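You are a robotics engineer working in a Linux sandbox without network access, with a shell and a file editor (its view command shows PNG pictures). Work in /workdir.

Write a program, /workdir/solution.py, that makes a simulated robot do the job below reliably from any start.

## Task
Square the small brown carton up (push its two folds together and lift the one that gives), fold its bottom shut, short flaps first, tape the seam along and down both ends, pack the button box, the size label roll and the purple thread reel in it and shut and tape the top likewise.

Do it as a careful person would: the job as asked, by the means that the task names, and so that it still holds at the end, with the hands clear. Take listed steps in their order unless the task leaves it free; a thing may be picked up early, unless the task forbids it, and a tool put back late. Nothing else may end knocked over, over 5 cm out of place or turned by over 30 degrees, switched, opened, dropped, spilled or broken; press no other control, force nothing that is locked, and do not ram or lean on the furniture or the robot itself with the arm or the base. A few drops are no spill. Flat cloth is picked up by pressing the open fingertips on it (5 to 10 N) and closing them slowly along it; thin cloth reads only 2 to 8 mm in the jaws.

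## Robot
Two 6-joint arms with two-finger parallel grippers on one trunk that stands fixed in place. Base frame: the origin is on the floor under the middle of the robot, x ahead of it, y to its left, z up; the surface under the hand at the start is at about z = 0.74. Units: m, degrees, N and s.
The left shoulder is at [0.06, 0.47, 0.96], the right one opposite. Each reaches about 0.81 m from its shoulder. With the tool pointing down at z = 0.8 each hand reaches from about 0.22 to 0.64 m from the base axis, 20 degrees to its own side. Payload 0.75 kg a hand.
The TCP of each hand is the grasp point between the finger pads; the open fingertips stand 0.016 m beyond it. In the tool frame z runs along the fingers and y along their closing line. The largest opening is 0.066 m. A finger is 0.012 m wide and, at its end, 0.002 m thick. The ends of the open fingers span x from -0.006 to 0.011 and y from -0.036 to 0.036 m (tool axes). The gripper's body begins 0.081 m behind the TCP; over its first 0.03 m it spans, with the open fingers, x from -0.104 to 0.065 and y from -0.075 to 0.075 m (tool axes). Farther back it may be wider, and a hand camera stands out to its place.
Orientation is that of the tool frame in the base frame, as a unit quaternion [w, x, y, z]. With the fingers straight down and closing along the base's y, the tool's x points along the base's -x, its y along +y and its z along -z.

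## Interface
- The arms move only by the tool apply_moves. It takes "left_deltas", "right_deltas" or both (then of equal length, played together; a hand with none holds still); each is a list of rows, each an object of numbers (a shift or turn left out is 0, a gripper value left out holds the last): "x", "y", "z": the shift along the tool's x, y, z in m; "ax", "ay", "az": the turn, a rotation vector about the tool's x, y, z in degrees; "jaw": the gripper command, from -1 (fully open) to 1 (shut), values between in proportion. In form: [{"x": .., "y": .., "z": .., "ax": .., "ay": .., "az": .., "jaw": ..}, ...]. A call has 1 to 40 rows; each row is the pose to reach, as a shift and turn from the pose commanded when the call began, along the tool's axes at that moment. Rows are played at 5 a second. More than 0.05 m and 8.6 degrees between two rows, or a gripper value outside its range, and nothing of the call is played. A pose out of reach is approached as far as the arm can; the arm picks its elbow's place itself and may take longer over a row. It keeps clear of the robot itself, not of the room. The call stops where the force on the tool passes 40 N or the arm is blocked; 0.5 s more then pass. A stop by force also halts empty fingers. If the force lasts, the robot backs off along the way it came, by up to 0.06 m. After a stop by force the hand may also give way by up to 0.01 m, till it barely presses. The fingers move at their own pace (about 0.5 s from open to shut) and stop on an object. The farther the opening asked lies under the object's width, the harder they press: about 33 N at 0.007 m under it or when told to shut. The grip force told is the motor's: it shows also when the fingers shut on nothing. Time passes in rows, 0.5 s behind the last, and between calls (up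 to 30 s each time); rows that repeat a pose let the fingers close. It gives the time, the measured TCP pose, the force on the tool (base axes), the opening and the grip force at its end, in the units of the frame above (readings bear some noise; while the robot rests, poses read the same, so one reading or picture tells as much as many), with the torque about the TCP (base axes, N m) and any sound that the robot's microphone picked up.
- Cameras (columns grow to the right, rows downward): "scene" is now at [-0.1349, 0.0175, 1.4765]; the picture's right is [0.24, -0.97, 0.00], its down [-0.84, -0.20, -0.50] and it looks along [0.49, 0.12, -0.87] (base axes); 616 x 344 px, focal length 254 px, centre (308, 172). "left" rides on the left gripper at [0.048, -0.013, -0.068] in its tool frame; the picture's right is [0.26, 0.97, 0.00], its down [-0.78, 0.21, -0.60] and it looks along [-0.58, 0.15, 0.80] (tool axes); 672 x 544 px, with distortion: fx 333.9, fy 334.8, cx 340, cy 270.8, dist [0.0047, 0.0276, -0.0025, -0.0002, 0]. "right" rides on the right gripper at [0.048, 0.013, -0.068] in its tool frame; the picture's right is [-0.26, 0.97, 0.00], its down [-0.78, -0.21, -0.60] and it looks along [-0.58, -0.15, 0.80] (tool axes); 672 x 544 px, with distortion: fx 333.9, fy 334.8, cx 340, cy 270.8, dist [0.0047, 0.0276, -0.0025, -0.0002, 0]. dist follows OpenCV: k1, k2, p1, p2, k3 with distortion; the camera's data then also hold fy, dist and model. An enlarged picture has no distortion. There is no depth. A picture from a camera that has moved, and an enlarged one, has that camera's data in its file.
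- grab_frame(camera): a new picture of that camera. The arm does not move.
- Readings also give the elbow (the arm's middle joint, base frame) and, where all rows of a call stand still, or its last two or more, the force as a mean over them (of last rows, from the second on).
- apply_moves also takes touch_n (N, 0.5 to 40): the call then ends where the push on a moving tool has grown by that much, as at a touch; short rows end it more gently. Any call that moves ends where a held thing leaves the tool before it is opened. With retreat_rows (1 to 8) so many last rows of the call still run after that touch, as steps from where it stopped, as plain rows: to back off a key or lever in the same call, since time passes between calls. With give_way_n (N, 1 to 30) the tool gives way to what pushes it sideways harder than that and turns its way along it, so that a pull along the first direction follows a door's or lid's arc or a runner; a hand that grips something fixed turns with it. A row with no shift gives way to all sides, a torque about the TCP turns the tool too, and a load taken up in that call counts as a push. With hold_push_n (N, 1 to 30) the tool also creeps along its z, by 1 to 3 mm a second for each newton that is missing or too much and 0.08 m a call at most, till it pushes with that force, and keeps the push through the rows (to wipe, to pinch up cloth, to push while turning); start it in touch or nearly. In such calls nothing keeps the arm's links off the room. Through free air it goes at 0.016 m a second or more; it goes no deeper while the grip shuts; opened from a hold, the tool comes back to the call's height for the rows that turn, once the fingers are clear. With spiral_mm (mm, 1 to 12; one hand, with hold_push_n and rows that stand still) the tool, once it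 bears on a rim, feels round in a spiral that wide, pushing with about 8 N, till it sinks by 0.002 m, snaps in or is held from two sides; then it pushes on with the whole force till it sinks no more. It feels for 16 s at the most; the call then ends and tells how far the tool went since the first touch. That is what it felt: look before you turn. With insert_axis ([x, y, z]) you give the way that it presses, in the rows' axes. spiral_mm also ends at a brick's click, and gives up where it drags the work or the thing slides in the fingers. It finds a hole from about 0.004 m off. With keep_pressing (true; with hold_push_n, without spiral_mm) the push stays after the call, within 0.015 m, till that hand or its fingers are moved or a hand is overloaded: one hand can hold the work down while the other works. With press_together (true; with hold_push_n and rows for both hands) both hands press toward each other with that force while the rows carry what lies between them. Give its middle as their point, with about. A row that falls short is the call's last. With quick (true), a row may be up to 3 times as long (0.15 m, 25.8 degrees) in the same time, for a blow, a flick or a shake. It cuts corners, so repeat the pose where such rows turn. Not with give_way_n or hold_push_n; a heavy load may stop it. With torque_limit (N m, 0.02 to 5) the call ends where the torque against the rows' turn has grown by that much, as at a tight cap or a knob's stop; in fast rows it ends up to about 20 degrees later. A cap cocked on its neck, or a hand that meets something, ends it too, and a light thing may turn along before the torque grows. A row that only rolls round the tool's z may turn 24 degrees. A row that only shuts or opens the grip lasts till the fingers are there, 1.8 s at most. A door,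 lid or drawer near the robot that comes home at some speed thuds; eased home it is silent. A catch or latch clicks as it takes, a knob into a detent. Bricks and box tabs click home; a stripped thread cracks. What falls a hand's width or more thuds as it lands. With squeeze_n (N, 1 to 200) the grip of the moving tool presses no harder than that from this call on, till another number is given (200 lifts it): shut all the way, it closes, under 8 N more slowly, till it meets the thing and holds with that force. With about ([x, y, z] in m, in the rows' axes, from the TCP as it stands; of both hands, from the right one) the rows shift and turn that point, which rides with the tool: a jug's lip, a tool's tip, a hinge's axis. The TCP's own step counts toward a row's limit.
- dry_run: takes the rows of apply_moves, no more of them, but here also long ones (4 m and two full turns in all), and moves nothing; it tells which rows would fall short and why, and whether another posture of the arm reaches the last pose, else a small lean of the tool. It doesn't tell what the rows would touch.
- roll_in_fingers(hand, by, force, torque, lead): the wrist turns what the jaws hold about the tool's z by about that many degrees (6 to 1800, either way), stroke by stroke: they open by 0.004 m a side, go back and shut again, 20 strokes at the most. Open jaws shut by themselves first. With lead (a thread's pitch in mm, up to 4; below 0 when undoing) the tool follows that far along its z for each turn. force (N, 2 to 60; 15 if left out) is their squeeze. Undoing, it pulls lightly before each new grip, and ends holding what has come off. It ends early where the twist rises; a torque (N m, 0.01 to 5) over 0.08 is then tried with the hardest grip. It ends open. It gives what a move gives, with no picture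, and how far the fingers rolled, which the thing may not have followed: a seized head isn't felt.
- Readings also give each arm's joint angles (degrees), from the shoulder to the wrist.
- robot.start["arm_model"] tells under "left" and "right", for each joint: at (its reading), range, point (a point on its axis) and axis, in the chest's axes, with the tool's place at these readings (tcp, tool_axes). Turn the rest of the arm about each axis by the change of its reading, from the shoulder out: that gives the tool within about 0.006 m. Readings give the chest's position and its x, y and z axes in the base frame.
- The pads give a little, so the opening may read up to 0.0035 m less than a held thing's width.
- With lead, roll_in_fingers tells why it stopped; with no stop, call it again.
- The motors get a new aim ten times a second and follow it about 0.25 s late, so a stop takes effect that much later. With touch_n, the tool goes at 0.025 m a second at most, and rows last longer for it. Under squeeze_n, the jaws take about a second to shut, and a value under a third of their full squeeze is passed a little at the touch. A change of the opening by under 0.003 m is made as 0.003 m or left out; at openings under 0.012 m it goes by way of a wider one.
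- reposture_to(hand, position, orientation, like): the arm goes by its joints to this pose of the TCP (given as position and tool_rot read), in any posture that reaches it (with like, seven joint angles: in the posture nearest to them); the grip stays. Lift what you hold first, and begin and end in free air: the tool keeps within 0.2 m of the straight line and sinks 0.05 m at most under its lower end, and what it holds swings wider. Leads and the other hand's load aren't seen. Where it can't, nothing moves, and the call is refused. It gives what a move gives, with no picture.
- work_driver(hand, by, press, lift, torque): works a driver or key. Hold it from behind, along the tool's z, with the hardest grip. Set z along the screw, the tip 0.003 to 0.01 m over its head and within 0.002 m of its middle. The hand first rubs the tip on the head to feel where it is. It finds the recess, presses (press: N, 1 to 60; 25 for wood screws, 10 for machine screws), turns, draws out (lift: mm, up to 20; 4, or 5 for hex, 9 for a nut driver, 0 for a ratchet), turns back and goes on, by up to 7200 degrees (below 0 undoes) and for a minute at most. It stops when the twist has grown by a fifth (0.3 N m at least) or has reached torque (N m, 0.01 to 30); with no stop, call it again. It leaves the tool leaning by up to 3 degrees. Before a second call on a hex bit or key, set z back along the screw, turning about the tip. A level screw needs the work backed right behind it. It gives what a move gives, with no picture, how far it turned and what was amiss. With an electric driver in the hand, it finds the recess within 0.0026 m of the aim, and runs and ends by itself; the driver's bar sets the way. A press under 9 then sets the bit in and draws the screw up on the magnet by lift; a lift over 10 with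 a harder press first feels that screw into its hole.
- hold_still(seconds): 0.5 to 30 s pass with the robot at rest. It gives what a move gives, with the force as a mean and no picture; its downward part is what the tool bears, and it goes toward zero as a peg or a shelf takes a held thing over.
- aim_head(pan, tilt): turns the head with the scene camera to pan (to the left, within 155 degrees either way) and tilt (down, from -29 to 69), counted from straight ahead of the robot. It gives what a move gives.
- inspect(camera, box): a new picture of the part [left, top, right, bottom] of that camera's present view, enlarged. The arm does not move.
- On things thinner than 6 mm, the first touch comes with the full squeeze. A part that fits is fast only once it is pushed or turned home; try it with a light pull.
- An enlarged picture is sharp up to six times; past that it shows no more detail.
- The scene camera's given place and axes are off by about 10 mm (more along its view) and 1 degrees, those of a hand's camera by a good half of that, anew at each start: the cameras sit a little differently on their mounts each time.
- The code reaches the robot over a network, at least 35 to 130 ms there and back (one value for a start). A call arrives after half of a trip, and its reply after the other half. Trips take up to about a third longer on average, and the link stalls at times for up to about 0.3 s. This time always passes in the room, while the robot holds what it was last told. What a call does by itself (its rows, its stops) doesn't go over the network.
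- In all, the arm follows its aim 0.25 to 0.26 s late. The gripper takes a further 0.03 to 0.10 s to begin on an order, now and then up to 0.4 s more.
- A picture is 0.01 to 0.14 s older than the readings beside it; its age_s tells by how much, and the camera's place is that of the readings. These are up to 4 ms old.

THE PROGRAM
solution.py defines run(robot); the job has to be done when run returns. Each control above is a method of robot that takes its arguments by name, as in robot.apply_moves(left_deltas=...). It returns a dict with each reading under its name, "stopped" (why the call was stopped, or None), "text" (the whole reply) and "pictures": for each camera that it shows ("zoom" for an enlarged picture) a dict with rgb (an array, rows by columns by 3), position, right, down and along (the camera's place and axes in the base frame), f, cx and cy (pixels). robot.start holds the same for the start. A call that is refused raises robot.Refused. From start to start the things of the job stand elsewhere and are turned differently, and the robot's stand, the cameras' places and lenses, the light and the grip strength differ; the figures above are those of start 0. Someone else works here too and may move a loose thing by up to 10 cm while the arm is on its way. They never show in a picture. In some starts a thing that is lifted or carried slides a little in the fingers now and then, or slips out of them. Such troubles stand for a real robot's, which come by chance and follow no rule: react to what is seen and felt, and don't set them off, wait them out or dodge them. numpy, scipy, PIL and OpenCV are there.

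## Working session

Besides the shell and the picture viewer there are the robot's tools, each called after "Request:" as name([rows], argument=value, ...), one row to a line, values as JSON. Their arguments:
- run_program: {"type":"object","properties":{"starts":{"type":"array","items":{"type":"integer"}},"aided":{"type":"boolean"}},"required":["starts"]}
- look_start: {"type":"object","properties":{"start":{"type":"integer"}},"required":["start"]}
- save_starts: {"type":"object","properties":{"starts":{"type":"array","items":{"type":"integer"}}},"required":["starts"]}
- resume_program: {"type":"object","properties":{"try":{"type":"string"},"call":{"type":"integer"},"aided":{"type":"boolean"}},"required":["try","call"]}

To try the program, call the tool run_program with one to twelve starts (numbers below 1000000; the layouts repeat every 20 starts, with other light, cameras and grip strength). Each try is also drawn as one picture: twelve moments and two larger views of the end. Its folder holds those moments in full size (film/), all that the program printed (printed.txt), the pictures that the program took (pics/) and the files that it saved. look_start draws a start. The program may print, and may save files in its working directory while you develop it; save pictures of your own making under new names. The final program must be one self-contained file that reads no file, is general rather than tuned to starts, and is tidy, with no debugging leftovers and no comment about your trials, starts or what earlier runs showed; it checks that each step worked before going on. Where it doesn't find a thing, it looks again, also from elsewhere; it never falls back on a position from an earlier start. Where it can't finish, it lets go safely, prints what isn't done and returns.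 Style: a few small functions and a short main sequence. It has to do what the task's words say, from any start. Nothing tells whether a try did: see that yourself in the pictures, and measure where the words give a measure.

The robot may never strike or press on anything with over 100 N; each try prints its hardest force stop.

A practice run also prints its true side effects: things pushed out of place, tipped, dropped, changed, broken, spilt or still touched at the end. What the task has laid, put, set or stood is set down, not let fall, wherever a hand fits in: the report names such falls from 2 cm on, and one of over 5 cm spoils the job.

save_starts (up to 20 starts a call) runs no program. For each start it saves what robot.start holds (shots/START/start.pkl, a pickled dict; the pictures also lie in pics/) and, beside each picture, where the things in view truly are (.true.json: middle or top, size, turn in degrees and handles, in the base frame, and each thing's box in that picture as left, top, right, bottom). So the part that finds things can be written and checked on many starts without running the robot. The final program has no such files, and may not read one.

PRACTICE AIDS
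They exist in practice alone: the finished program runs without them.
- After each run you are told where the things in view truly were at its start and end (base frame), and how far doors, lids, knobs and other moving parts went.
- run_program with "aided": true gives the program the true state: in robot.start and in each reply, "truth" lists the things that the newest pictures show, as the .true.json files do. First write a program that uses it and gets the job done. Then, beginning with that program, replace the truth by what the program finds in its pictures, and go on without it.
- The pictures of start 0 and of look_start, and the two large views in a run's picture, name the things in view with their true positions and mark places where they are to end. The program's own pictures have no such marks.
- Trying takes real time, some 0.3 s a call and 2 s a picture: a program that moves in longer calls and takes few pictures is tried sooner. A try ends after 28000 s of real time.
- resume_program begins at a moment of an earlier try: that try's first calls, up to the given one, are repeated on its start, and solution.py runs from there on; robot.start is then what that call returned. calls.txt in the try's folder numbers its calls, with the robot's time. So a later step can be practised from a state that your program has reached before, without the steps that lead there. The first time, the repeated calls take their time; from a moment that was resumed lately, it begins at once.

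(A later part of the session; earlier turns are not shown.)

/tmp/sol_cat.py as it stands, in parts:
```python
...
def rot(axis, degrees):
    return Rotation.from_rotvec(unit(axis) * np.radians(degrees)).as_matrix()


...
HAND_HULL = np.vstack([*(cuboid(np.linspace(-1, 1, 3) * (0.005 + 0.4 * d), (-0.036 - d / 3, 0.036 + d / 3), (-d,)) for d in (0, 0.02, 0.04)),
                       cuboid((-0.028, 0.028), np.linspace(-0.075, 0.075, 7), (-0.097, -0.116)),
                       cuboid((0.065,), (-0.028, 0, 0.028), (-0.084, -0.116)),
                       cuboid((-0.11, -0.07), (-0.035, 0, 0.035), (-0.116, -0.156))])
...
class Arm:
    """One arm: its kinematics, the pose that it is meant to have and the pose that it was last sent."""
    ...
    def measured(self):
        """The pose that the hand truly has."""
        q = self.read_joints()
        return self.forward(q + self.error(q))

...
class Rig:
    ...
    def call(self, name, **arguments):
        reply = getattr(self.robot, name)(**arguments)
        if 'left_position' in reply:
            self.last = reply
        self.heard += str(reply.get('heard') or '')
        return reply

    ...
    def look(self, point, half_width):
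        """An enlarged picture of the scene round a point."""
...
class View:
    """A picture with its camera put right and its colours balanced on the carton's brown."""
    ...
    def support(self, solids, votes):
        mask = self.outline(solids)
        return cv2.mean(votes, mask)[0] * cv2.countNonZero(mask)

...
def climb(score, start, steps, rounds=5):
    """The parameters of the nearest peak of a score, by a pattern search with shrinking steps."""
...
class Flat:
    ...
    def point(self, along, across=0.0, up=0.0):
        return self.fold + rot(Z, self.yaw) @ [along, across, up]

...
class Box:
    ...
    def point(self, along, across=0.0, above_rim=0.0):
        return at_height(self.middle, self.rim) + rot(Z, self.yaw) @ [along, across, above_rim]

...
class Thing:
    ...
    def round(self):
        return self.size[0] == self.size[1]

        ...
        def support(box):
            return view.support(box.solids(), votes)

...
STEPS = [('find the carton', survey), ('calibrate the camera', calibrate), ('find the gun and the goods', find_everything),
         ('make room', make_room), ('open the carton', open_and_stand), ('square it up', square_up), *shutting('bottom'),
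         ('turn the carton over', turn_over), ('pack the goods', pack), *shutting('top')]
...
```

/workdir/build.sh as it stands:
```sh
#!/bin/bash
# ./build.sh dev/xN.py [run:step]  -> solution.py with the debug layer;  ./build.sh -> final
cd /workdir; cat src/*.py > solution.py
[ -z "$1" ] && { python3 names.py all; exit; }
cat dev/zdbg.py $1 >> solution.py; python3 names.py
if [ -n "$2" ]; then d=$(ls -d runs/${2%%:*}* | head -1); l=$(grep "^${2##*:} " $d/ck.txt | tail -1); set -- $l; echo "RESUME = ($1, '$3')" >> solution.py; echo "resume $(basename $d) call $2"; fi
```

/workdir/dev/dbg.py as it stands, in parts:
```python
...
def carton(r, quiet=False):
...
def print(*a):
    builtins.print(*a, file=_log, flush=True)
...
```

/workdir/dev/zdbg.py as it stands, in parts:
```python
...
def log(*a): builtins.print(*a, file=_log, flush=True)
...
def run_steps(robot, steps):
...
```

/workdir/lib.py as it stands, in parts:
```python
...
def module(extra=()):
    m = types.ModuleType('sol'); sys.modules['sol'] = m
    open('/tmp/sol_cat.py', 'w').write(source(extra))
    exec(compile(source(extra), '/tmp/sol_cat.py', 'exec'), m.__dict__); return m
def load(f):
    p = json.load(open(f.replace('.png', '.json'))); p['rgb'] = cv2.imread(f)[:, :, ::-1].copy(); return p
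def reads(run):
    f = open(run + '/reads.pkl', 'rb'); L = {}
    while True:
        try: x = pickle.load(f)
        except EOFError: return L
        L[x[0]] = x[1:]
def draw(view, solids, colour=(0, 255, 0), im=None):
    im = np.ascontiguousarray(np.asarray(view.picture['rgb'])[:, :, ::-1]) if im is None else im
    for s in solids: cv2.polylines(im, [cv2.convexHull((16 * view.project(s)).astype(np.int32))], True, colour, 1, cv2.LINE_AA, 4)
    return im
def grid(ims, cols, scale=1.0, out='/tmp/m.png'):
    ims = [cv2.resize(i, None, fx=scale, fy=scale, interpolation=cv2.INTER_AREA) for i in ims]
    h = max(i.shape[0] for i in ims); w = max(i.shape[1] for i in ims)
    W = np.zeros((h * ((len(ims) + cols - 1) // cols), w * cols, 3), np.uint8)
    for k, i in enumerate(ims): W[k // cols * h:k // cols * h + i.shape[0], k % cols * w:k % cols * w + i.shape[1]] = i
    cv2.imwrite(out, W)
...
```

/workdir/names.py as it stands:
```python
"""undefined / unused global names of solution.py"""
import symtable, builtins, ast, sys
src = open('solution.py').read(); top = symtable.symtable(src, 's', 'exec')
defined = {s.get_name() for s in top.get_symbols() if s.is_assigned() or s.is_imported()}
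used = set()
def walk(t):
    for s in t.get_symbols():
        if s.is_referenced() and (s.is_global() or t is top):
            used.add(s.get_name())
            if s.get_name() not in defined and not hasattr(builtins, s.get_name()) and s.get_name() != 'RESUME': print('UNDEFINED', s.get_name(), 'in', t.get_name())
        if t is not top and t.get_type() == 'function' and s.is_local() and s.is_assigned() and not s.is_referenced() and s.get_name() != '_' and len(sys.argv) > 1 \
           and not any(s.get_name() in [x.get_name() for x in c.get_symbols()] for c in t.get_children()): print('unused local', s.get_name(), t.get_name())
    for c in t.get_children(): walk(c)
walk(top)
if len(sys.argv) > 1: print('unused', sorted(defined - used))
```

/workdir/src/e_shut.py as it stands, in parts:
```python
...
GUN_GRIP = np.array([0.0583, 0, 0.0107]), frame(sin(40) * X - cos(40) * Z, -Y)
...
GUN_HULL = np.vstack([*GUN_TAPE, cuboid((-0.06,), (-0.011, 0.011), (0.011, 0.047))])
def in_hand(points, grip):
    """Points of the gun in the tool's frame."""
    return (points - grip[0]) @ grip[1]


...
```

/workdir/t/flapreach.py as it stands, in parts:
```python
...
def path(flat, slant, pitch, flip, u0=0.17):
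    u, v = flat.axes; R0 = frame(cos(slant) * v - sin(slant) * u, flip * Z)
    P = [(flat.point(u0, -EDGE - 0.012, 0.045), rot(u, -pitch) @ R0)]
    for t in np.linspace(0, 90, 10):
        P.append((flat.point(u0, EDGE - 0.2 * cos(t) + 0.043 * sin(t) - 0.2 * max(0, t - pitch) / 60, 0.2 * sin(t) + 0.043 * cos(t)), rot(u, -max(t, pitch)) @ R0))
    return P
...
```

Request:
resume_program(try="115_start238", call=234, aided=true)

```text
start 238: the program ran to its end; ended at 757 s after 76 calls; force stops 0; side effects: none; picture: runs/118_start238/film.png
truly, at the start (base frame, m): small brown carton middle [0.418, -0.084, 0.742], turned -91.0 degrees; button box middle [0.326, 0.103, 0.756], turned -91.0 degrees; small brown carton inside top [0.375, -0.083, 0.808], turned -91.0 degrees; size label roll middle [0.444, 0.068, 0.755], turned -90.0 degrees; purple thread reel middle [0.444, 0.143, 0.769], turned 35.0 degrees; green thumb knob middle [0.399, 0.26, 0.757], turned -90.0 degrees; blue thumb knob middle [0.451, 0.26, 0.757], turned -90.0 degrees; small brown carton back bottom flap middle [0.334, -0.213, 0.75], turned to 0.0 degrees (shut 90.0, open 0.0); tension spring middle [0.399, 0.31, 0.757], turned -90.0 degrees; small brown carton back wall middle [0.416, -0.214, 0.75], turned to 178.0 degrees (shut 90.0, open 0.0); small brown carton front bottom flap middle [0.336, -0.083, 0.742], turned to 0.0 degrees (shut 90.0, open 0.0); yellow thumb knob middle [0.503, 0.26, 0.757], turned -90.0 degrees; small brown carton left bottom flap middle [0.341, -0.053, 0.748], turned to 0.0 degrees (shut 90.0, open 0.0); spring peg board middle [0.477, 0.285, 0.747], turned -90.0 degrees; small brown carton left wall middle [0.418, -0.054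, 0.748], turned to 2.0 degrees (shut 90.0, open 0.0); tension spring middle [0.503, 0.31, 0.757], turned -90.0 degrees
truly, at the end (base frame, m): small brown carton middle [0.435, -0.063, 0.854], turned 146.0 degrees; button box middle [0.326, 0.103, 0.756], turned -91.0 degrees; small brown carton inside top [0.398, -0.119, 0.896], turned 146.0 degrees; size label roll middle [0.444, 0.068, 0.755], turned -90.0 degrees; purple thread reel middle [0.444, 0.143, 0.769], turned 35.0 degrees; tension spring middle [0.399, 0.31, 0.757], turned -90.0 degrees; green thumb knob middle [0.399, 0.26, 0.757], turned -90.0 degrees; tension spring middle [0.451, 0.31, 0.757], turned -90.0 degrees; eyelet bar middle [0.412, 0.49, 0.75], turned -88.0 degrees; blue thumb knob middle [0.451, 0.26, 0.757], turned -90.0 degrees; red tape gun middle [0.457, -0.432, 0.769], turned 15.0 degrees; yellow t-shirt middle [0.486, -0.657, 0.763], its own corners (two of the hem, then the upper outer ends) [[0.397, -0.677, 0.742], [0.467, -0.736, 0.755], [0.541, -0.745, 0.751], [0.451, -0.556, 0.741]], the middle of its top edge [0.593, -0.69, 0.754], 24% lying open; spring peg board middle [0.477, 0.285, 0.747], turned -90.0 degrees; tension spring middle [0.503, 0.31, 0.757], turned -90.0 degrees; yellow thumb knob middle [0.503, 0.26, 0.757], turned -90.0 degrees; small brown carton back wall middle [0.356, -0.17, 0.854], turned to 93.0 degrees (shut 90.0, open 0.0)
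truly, parts that move: small brown carton back bottom flap turns from 90 (shut) to 0 (open) degrees: 0 at the start, 0 to 90.2 on the way, 89.8 at the end; small brown carton back wall turns from 90 (shut) to 0 (open) degrees: 178 at the start, 93 to 178 on the way, 93 at the end; small brown carton front bottom flap turns from 90 (shut) to 0 (open) degrees: 0 at the start, 0 to 90.4 on the way, 90.4 at the end; small brown carton left bottom flap turns from 90 (shut) to 0 (open) degrees: 0 at the start, 0 to 90 on the way, 90 at the end; small brown carton left wall turns from 90 (shut) to 0 (open) degrees: 2 at the start, 2 to 87 on the way, 87 at the end; small brown carton left top flap turns from 90 (shut) to 0 (open) degrees: -0.1 at the start, -0.1 to -0.1 on the way, -0.1 at the end; small brown carton back top flap turns from 90 (shut) to 0 (open) degrees: 0.9 at the start, 0.9 to 3.6 on the way, 1.6 at the end; small brown carton right bottom flap turns from 90 (shut) to 0 (open) degrees: 88.4 at the start, 88.4 to 90.2 on the way, 90.2 at the end
```

```bash
cd /workdir && r=$(ls -d runs/*_start238 | tail -1); echo $r; grep -v "ROLLER at" $r/trace.txt | grep "tape_far\|tape_top" | sed 's/ babof.*fbof=[0-9]*//; s/ lbof.*lw=/ lw=/' | cut -c1-185
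```

```text
runs/118_start238
#262 t628 roll1465<tape_far_1473 |R (552 -205 993) e(1 -3 -20) F(17 6 -2) w22 ROLLER est(125 -5 -73) true(117 -8 -60) || (423 -57 854) y146 t90 z(806 902) lw=87 rbof=90
#263 t629 settle339<tape_far_1474 |R (553 -203 1005) e(3 0 -8) F(-15 -6 -8) w22 ROLLER est(125 -2 -62) true(116 -6 -48)
#264 t630 settle339<tape_far_1474 |R (556 -200 1010) e(5 2 -3) F(-15 -7 -9) w22 ROLLER est(125 1 -56) true(114 -1 -42)
#265 t630 settle339<tape_far_1474 |R (555 -199 1011) e(5 3 -2) F(-16 -6 -8) w22 ROLLER est(125 1 -55) true(116 -2 -42)
#266 t633 roll1465<tape_far_1477 |R (533 -190 1012) e(17 -11 -1) F(19 4 -1) w23 ROLLER est(106 -2 -56) true(111 -7 -50) HEARD rip
#267 t634 roll1465<tape_far_1477 |R (531 -191 1015) e(16 -12 -4) F(4 -3 -11) w23 ROLLER est(104 -5 -53) true(110 -8 -47)
#268 t635 roll1465<tape_far_1477 |R (531 -190 1018) e(17 -11 -5) F(4 -4 -11) w23 ROLLER est(103 -4 -50) true(111 -10 -44)
#269 t636 roll1465<tape_far_1477 |R (530 -189 1033) e(17 -11 -5) F(4 -4 -12) w23 ROLLER est(102 -4 -35) true(111 -9 -31) HEARD rip
#270 t638 roll1465<tape_far_1477 |R (530 -188 1056) e(18 -11 -4) F(-3 -7 -10) w23 ROLLER est(102 -3 -12) true(111 -10 -7) HEARD rip
#271 t642 roll1465<tape_far_1479 |R (499 -162 1099) e(10 5 -2) F(17 7 3) w22 ROLLER est(71 -4 28) true(60 -10 39) HEARD rip
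#272 t644 roll1465<tape_top1488 |R (494 -162 1075) e(6 8 4) F(13 7 4) w22 ROLLER est(66 -5 4) true(56 -10 15)
#273 t649 roll1465<tape_top1490 |R (435 -121 1073) e(10 4 13) F(11 5 6) w22 ROLLER est(-5 0 2) true(-20 -10 15) HEARD rip, rip, rip
#274 t652 let_up1458<tape_top1491 |L (332 -80 917) e(-4 1 -7) F(0 -1 -6) w66 || (425 -55 854) y146 t90 z(806 902) lw=87 rbof=90
#275 t653 let_up1459<tape_top1491 |L (387 -2 961) e(1 3 -3) F(1 0 -5) w66
#276 t657 roll1465<tape_top1492 |R (379 -82 1086) e(9 5 18) F(8 6 8) w22 ROLLER est(-20 1 6) true(-36 -8 15) HEARD rip
#278 t663 hold_down1437<tape_top1493 |L (459 -72 913) e(-4 1 -14) F(-1 0 3) w0
#281 t666 hold_down1439<tape_top1493 |L (430 -127 929) e(3 0 2) F(-13 13 0) w0
#282 t670 hold_down1440<tape_top1493 |L (432 -132 901) e(5 -4 28) F(-4 6 12) w0 || (425 -55 854) y146 t90 z(806 902) lw=87 rbof=90
#283 t675 roll1465<tape_top1494 |R (315 -31 1084) e(7 4 0) F(-5 -12 -11) w22 ROLLER est(-115 0 6) true(-126 -10 15) || (424 -55 854) y146 t90 z(806 902) lw=87 rbof=90 HEARD rip, rip
```

```bash
cd /workdir && cat > dev/x10.py <<'EOF'
def probe(rig):
    arm = rig.right
    arm.hull = np.vstack([HAND_HULL, in_hand(GUN_HULL, GUN_GRIP)])
    rig.grip = GUN_GRIP[0] + 0.002 * X, rot(Y, -16) @ GUN_GRIP[1]
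    log('start heard', rig.last.get('heard'), rig.last['text'][:300])
    rig.call('grab_frame', camera='scene')
    for up in (0, 0.005, 0.005, 0.008, 0.008, 0.008, 0.008):
        d = arm.measured()[1].T @ (up * Z)
        rig.call('apply_moves', right_deltas=[dict(zip('xyz', map(float, d * k))) for k in (0.5, 1)])
    rig.look(rig.carton.point(0.05), 0.25)
    for t in _T.values():
        if t['name'] in ('red tape gun', 'small brown carton'): log(t)
TEST = [s for _, s in STEPS][:8] + [probe]
def run(robot): run_steps(robot, TEST)
EOF
./build.sh dev/x10.py 116_start238:8
```

```text
resume 116_start238 call 238
```

Request:
resume_program(try="115_start238", call=262, aided=true)

```text
start 238: the program ran to its end; ended at 641 s after 10 calls; force stops 0; side effects: parcel back bottom is still touched; parcel front bottom is still touched; parcel gun is still touched; picture: runs/119_start238/film.png
truly, at the start (base frame, m): small brown carton middle [0.418, -0.084, 0.742], turned -91.0 degrees; button box middle [0.326, 0.103, 0.756], turned -91.0 degrees; small brown carton inside top [0.375, -0.083, 0.808], turned -91.0 degrees; size label roll middle [0.444, 0.068, 0.755], turned -90.0 degrees; purple thread reel middle [0.444, 0.143, 0.769], turned 35.0 degrees; green thumb knob middle [0.399, 0.26, 0.757], turned -90.0 degrees; blue thumb knob middle [0.451, 0.26, 0.757], turned -90.0 degrees; small brown carton back bottom flap middle [0.334, -0.213, 0.75], turned to 0.0 degrees (shut 90.0, open 0.0); tension spring middle [0.399, 0.31, 0.757], turned -90.0 degrees; small brown carton back wall middle [0.416, -0.214, 0.75], turned to 178.0 degrees (shut 90.0, open 0.0); small brown carton front bottom flap middle [0.336, -0.083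, 0.742], turned to 0.0 degrees (shut 90.0, open 0.0); yellow thumb knob middle [0.503, 0.26, 0.757], turned -90.0 degrees; small brown carton left bottom flap middle [0.341, -0.053, 0.748], turned to 0.0 degrees (shut 90.0, open 0.0); spring peg board middle [0.477, 0.285, 0.747], turned -90.0 degrees; small brown carton left wall middle [0.418, -0.054, 0.748], turned to 2.0 degrees (shut 90.0, open 0.0); tension spring middle [0.503, 0.31, 0.757], turned -90.0 degrees
truly, at the end (base frame, m): small brown carton middle [0.424, -0.057, 0.854], turned 147.0 degrees; button box middle [0.326, 0.103, 0.756], turned -91.0 degrees; small brown carton inside top [0.387, -0.113, 0.896], turned 147.0 degrees; size label roll middle [0.444, 0.068, 0.755], turned -90.0 degrees; purple thread reel middle [0.444, 0.143, 0.769], turned 35.0 degrees; small brown carton right bottom flap middle [0.33, -0.077, 0.898], turned to 90.0 degrees (shut 90.0, open 0.0); small brown carton back bottom flap middle [0.363, -0.137, 0.902], turned to 90.4 degrees (shut 90.0, open 0.0); small brown carton right wall middle [0.303, -0.058, 0.854], turned to 87.0 degrees (shut 90.0, open 0.0); small brown carton front bottom flap middle [0.405, -0.085, 0.902], turned to 90.4 degrees (shut 90.0, open 0.0); red tape gun middle [0.53, -0.206, 1.009], turned -175.0 degrees; small brown carton back wall middle [0.345, -0.165, 0.854], turned to 93.0 degrees (shut 90.0, open 0.0); small brown carton left bottom flap middle [0.438, -0.145, 0.898], turned to 90.0 degrees (shut 90.0, open 0.0); small brown carton right top flap middle [0.303, -0.057, 0.776], turned to -0.4 degrees (shut 90.0, open 0.0); small brown carton back top flap middle [0.346, -0.163, 0.773], turned to 3.2 degrees (shut 90.0, open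 0.0); small brown carton left wall middle [0.465, -0.164, 0.854], turned to 87.0 degrees (shut 90.0, open 0.0); small brown carton front top flap middle [0.424, -0.057, 0.773], turned to -0.9 degrees (shut 90.0, open 0.0)
truly, parts that move: small brown carton back bottom flap turns from 90 (shut) to 0 (open) degrees: 0 at the start, 0 to 90.4 on the way, 90.4 at the end; small brown carton back wall turns from 90 (shut) to 0 (open) degrees: 178 at the start, 93 to 178 on the way, 93 at the end; small brown carton front bottom flap turns from 90 (shut) to 0 (open) degrees: 0 at the start, 0 to 90.4 on the way, 90.4 at the end; small brown carton left bottom flap turns from 90 (shut) to 0 (open) degrees: 0 at the start, 0 to 90 on the way, 90 at the end; small brown carton left wall turns from 90 (shut) to 0 (open) degrees: 2 at the start, 2 to 87 on the way, 87 at the end; small brown carton left top flap turns from 90 (shut) to 0 (open) degrees: -0.1 at the start, -0.1 to -0.1 on the way, -0.1 at the end; small brown carton back top flap turns from 90 (shut) to 0 (open) degrees: 0.9 at the start, 0.9 to 3.2 on the way, 3.2 at the end; small brown carton right bottom flap turns from 90 (shut) to 0 (open) degrees: 88.4 at the start, 88.4 to 90 on the way, 90 at the end
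```

```bash
cd /workdir && r=$(ls -d runs/*_start238 | tail -1); echo $r; cut -c1-330 $r/log.txt; sed 's/ babof.*fbof=[0-9]*//; s/ lbof.*lw=/ lw=/' $r/trace.txt | cut -c1-185
```

```text
runs/119_start238
== 8 probe #238 t=633
start heard None clock: 632.6
left_position: [0.3247, -0.0887, 0.9197]
left_tool_rot: [0.303, 0.504, 0.791, -0.169]
left_ft_force: [-1.9, 4.0, 17.7]
left_ft_torque: [0.05, 0.17, 0.05]
left_width: 0.065
left_gripper_force: 0.1
left_joint angles: [65.4, 32.1, 0.0, 79.7, -5.2, 27.7, 4.1]
left_elbow: [0.147, 0.2791, 1.1
{'name': 'small brown carton', 'centre': [0.424, -0.057, 0.854], 'size': [0.19, 0.096, 0.004], 'yaw': 147.0, 'tilt': 90, 'foot_top_z': [0.806, 0.902]}
{'name': 'red tape gun', 'centre': [0.53, -0.207, 1.009], 'size': [0.307, 0.125, 0.058], 'yaw': -175.0, 'tilt': 85, 'foot_top_z': [0.848, 1.17], 'handles': [[0.529, -0.195, 1.103]]}
     true (424 -57 854) yaw 147.0 tilt 90 z [0.806, 0.902];babof=90.4 batf=3.2 baw=93.0 fbof=90.4 ftf=-0.9 lbof=90.0 lw=87.0 rbof=90.0 rw=87.0
== end #247 t=639
#239 t633 probe1878 || (424 -57 854) y147 t90 z(806 902) lw=87 rbof=90
#240 t634 probe1881 |R (539 -185 1012) e(269 355 -48) F(18 2 -1) w23 ROLLER est(107 11 -57) true(111 1 -62)
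#241 t635 probe1881 |R (537 -186 1011) e(267 354 -49) F(3 -3 -11) w23 ROLLER est(105 7 -57) true(110 -5 -63)
#242 t636 probe1881 |R (536 -186 1013) e(266 354 -47) F(3 -3 -11) w23 ROLLER est(104 6 -54) true(111 -4 -60)
#243 t636 probe1881 |R (536 -186 1021) e(266 354 -39) F(4 -3 -10) w23 ROLLER est(103 6 -47) true(110 -7 -53)
#244 t638 probe1881 |R (537 -185 1029) e(267 355 -31) F(3 -4 -11) w23 ROLLER est(104 7 -38) true(111 -4 -44)
#245 t638 probe1881 |R (536 -185 1037) e(266 355 -23) F(4 -3 -11) w23 ROLLER est(104 6 -30) true(110 -7 -37)
#246 t639 probe1881 |R (536 -185 1046) e(266 355 -14) F(3 -4 -11) w23 ROLLER est(104 6 -21) true(110 -7 -28)
#247 t639 look397<probe1882
#248 t640 wait308
```

```bash
cd /workdir && cat > t/cmp238.py <<'EOF'
import sys; sys.path.insert(0,'/workdir')
from lib import *
from scipy.spatial.transform import Rotation as Ro
for run,ns in (('119_start238',(240,243,246)),('117_start238',(266,269)),('118_start238',(266,269)),('116_start238',(266,269))):
    R=reads('/workdir/runs/'+run)
    for n in ns:
        r,T=R[n][0],R[n][1]; w,x,y,z=r['right_tool_rot']; M=Ro.from_quat([x,y,z,w]).as_matrix()
        g=T['red tape gun']; p=np.array(r['right_position']); h=np.array(g['handles'][0]); c=np.array(g['centre'])
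        print(run[:3],n,p,r['right_joint angles'],'h',((h-p)@M*1000).round(),'c',((c-p)@M*1000).round(),g['yaw'],g['tilt'],g['foot_top_z'])
EOF
python3 t/cmp238.py; grep cal runs/116_start238/log.txt runs/114_start198/log.txt | grep -v == | cut -c1-170
```

```text
119 240 [ 0.5309 -0.1879  1.0266] [22.7, 20.7, 0.0, 74.9, 26.9, 60.4, -35.5] h [-19.   1. -39.] c [ 37. -21.  35.] 175.0 86 [0.813, 1.135]
119 243 [ 0.5283 -0.1886  1.0358] [22.8, 20.6, 0.0, 72.9, 26.0, 63.3, -33.9] h [-19.   3. -38.] c [ 38. -21.  34.] -176.0 85 [0.823, 1.145]
119 246 [ 0.5283 -0.1883  1.0611] [22.8, 20.5, 0.0, 68.3, 25.0, 67.5, -31.5] h [-19.   2. -38.] c [ 38. -21.  34.] -175.0 85 [0.848, 1.17]
117 266 [ 0.5324 -0.186   1.0258] [23.1, 22.7, 0.0, 71.1, 25.0, 64.3, -34.6] h [-27.   1. -48.] c [ 28. -19.  26.] 180.0 85 [0.824, 1.148]
117 269 [ 0.5304 -0.1856  1.0461] [23.1, 22.6, 0.0, 67.3, 24.5, 68.3, -32.5] h [-27.   3. -47.] c [ 28. -20.  26.] -175.0 85 [0.844, 1.167]
118 266 [ 0.5249 -0.193   1.0276] [22.5, 19.8, 0.0, 75.5, 26.1, 61.8, -35.5] h [-26.   2. -47.] c [ 30. -20.  26.] 179.0 85 [0.826, 1.148]
118 269 [ 0.5223 -0.1918  1.0479] [22.9, 19.4, 0.0, 72.1, 24.8, 65.6, -33.0] h [-26.   3. -47.] c [ 29. -21.  27.] -173.0 85 [0.846, 1.168]
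116 266 [ 0.5282 -0.1878  1.0258] [23.2, 21.5, 0.0, 72.9, 24.6, 63.4, -33.5] h [-27.   2. -47.] c [ 28. -20.  27.] -178.0 85 [0.824, 1.148]
116 269 [ 0.5265 -0.1868  1.0488] [23.5, 21.3, 0.0, 68.7, 23.5, 67.6, -31.2] h [-27.   3. -47.] c [ 28. -20.  26.] -173.0 84 [0.848, 1.17]
runs/116_start238/log.txt:    cal 8 9 (2 -2 9) [-0.6  0.7  0.5] L [-1.4  0.1  0.6  2.6 -0.7  0. ] R [-0.9 -0.   0.6  1.  -0.8  0. ]
runs/114_start198/log.txt:    cal 9 9 (9 -1 7) [ 0.7 -0.  -0.5] L [-1.3  0.1  0.5  2.3 -0.6  0. ] R [-1.   0.1  0.5  0.9 -0.7  0. ]
```

```bash
cd /workdir && cat > t/grip238.py <<'EOF'
import sys; sys.path.insert(0,'/workdir')
from lib import *
m=module(); R=reads('/workdir/runs/117_start238')
T=[l for l in open('/workdir/runs/117_start238/trace.txt') if 'see_grip' in l and ' look' in l]; n=int(T[0].split()[0][1:]); r=R[n]
class Rig: last=r[0]
arm=m.Arm(Rig,'right'); arm.offsets=r[6]; p,Rm=arm.measured(); ims=[]
for f in ['117_start238/pics/292']+['115_start238/pics/%d'%k for k in (290,340,381,426,469,518,560)]:
    view=m.View(load('/workdir/runs/%s_zoom.png'%f), r[3], r[4])
    grip=lambda k:(m.GUN_GRIP[0]+k[0]*m.X, m.rot(m.Y,k[1])@m.GUN_GRIP[1])
    solids=lambda k:[p+m.in_hand(q,grip(k))@Rm.T for q in m.GUN_TAPE]
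    votes=view.votes(view.card|view.masks['red'])
    fits=[m.climb(lambda k:view.support(solids(k),votes),[0,t],[0.004,1.5]) for t in (-3,-12,6)]
    k=max(fits,key=lambda k:view.support(solids(k),votes)); print(f,k)
    ims.append(draw(view,solids(k))[:260,150:520])
grid(ims,4,1.0)
EOF
python3 t/grip238.py
```

```text
Traceback (most recent call last):
  File "/workdir/t/grip238.py", line 6, in <module>
    arm=m.Arm(Rig,'right'); arm.offsets=r[6]; p,Rm=arm.measured(); ims=[]
  File "/tmp/sol_cat.py", line 116, in __init__
    self.adopt()
    ~~~~~~~~~~^^
  File "/tmp/sol_cat.py", line 199, in adopt
    q = self.read_joints()
  File "/tmp/sol_cat.py", line 178, in read_joints
    w, x, y, z = self.reading('tool_rot')
                 ~~~~~~~~~~~~^^^^^^^^^^^^
  File "/tmp/sol_cat.py", line 175, in reading
    return self.rig.last[f'{self.name}_{name}']
           ~~~~~~~~~~~~~^^^^^^^^^^^^^^^^^^^^^^^
KeyError: 'right_tool_rot'
```

View /tmp/m.png

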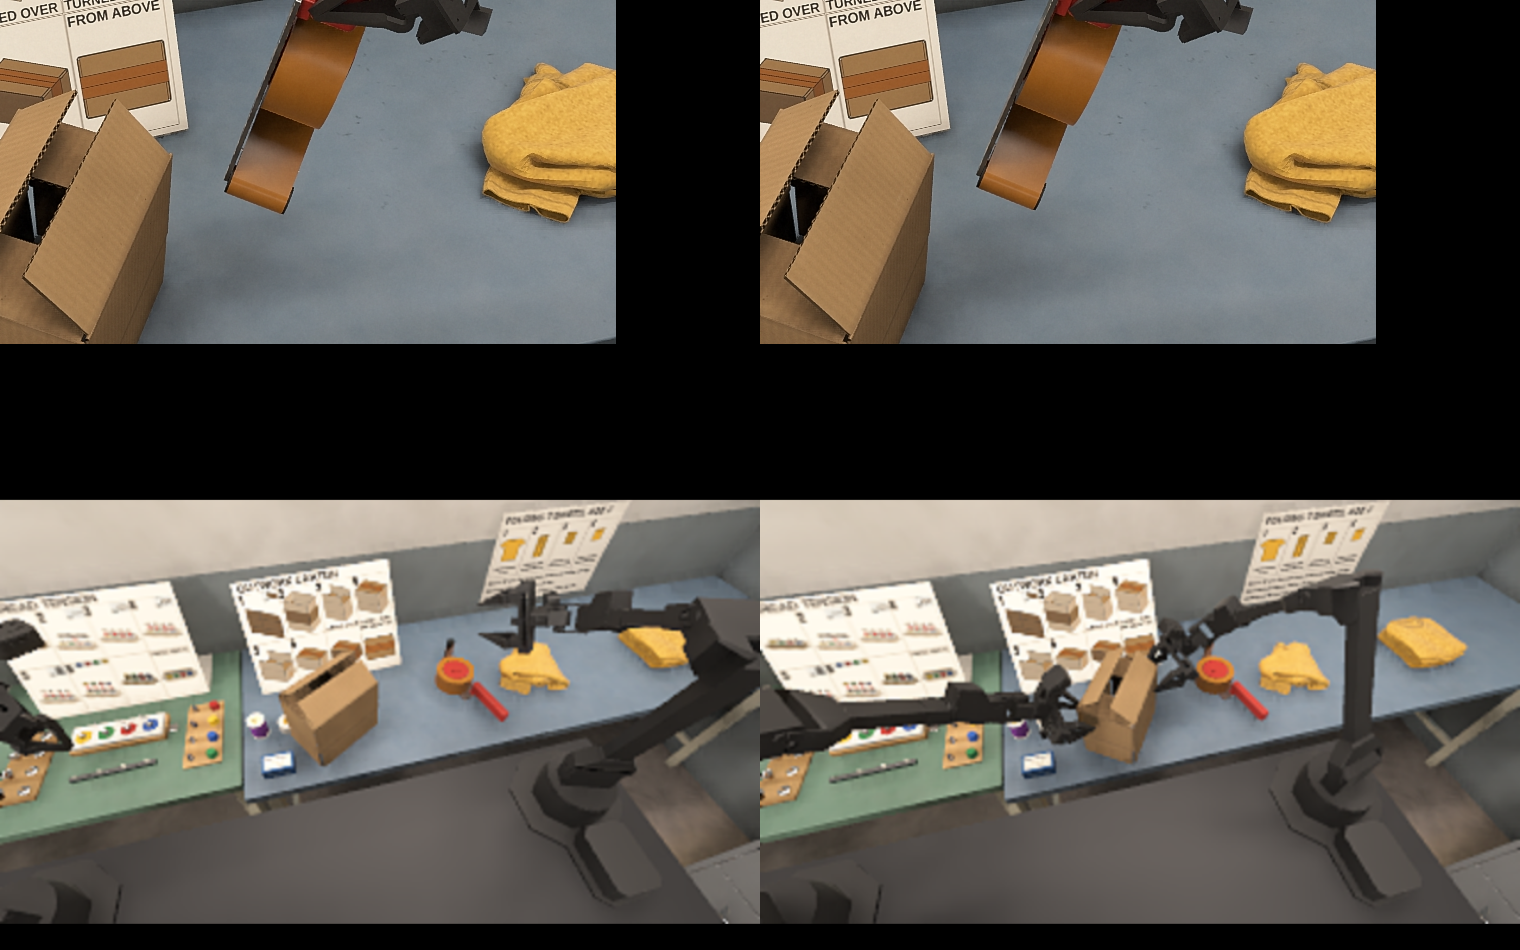

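```bash
cd /workdir && cp final_115.py solution.py && ./build.sh >/dev/null 2>&1; cmp solution.py final_115.py && echo same; wc -l solution.py src/*.py
```

```text
same
  1742 solution.py
   398 src/a_arm.py
   373 src/b_see.py
   150 src/c_cal.py
   283 src/d_square.py
   342 src/e_shut.py
   162 src/f_goods.py
    34 src/z_main.py
  3484 total
```

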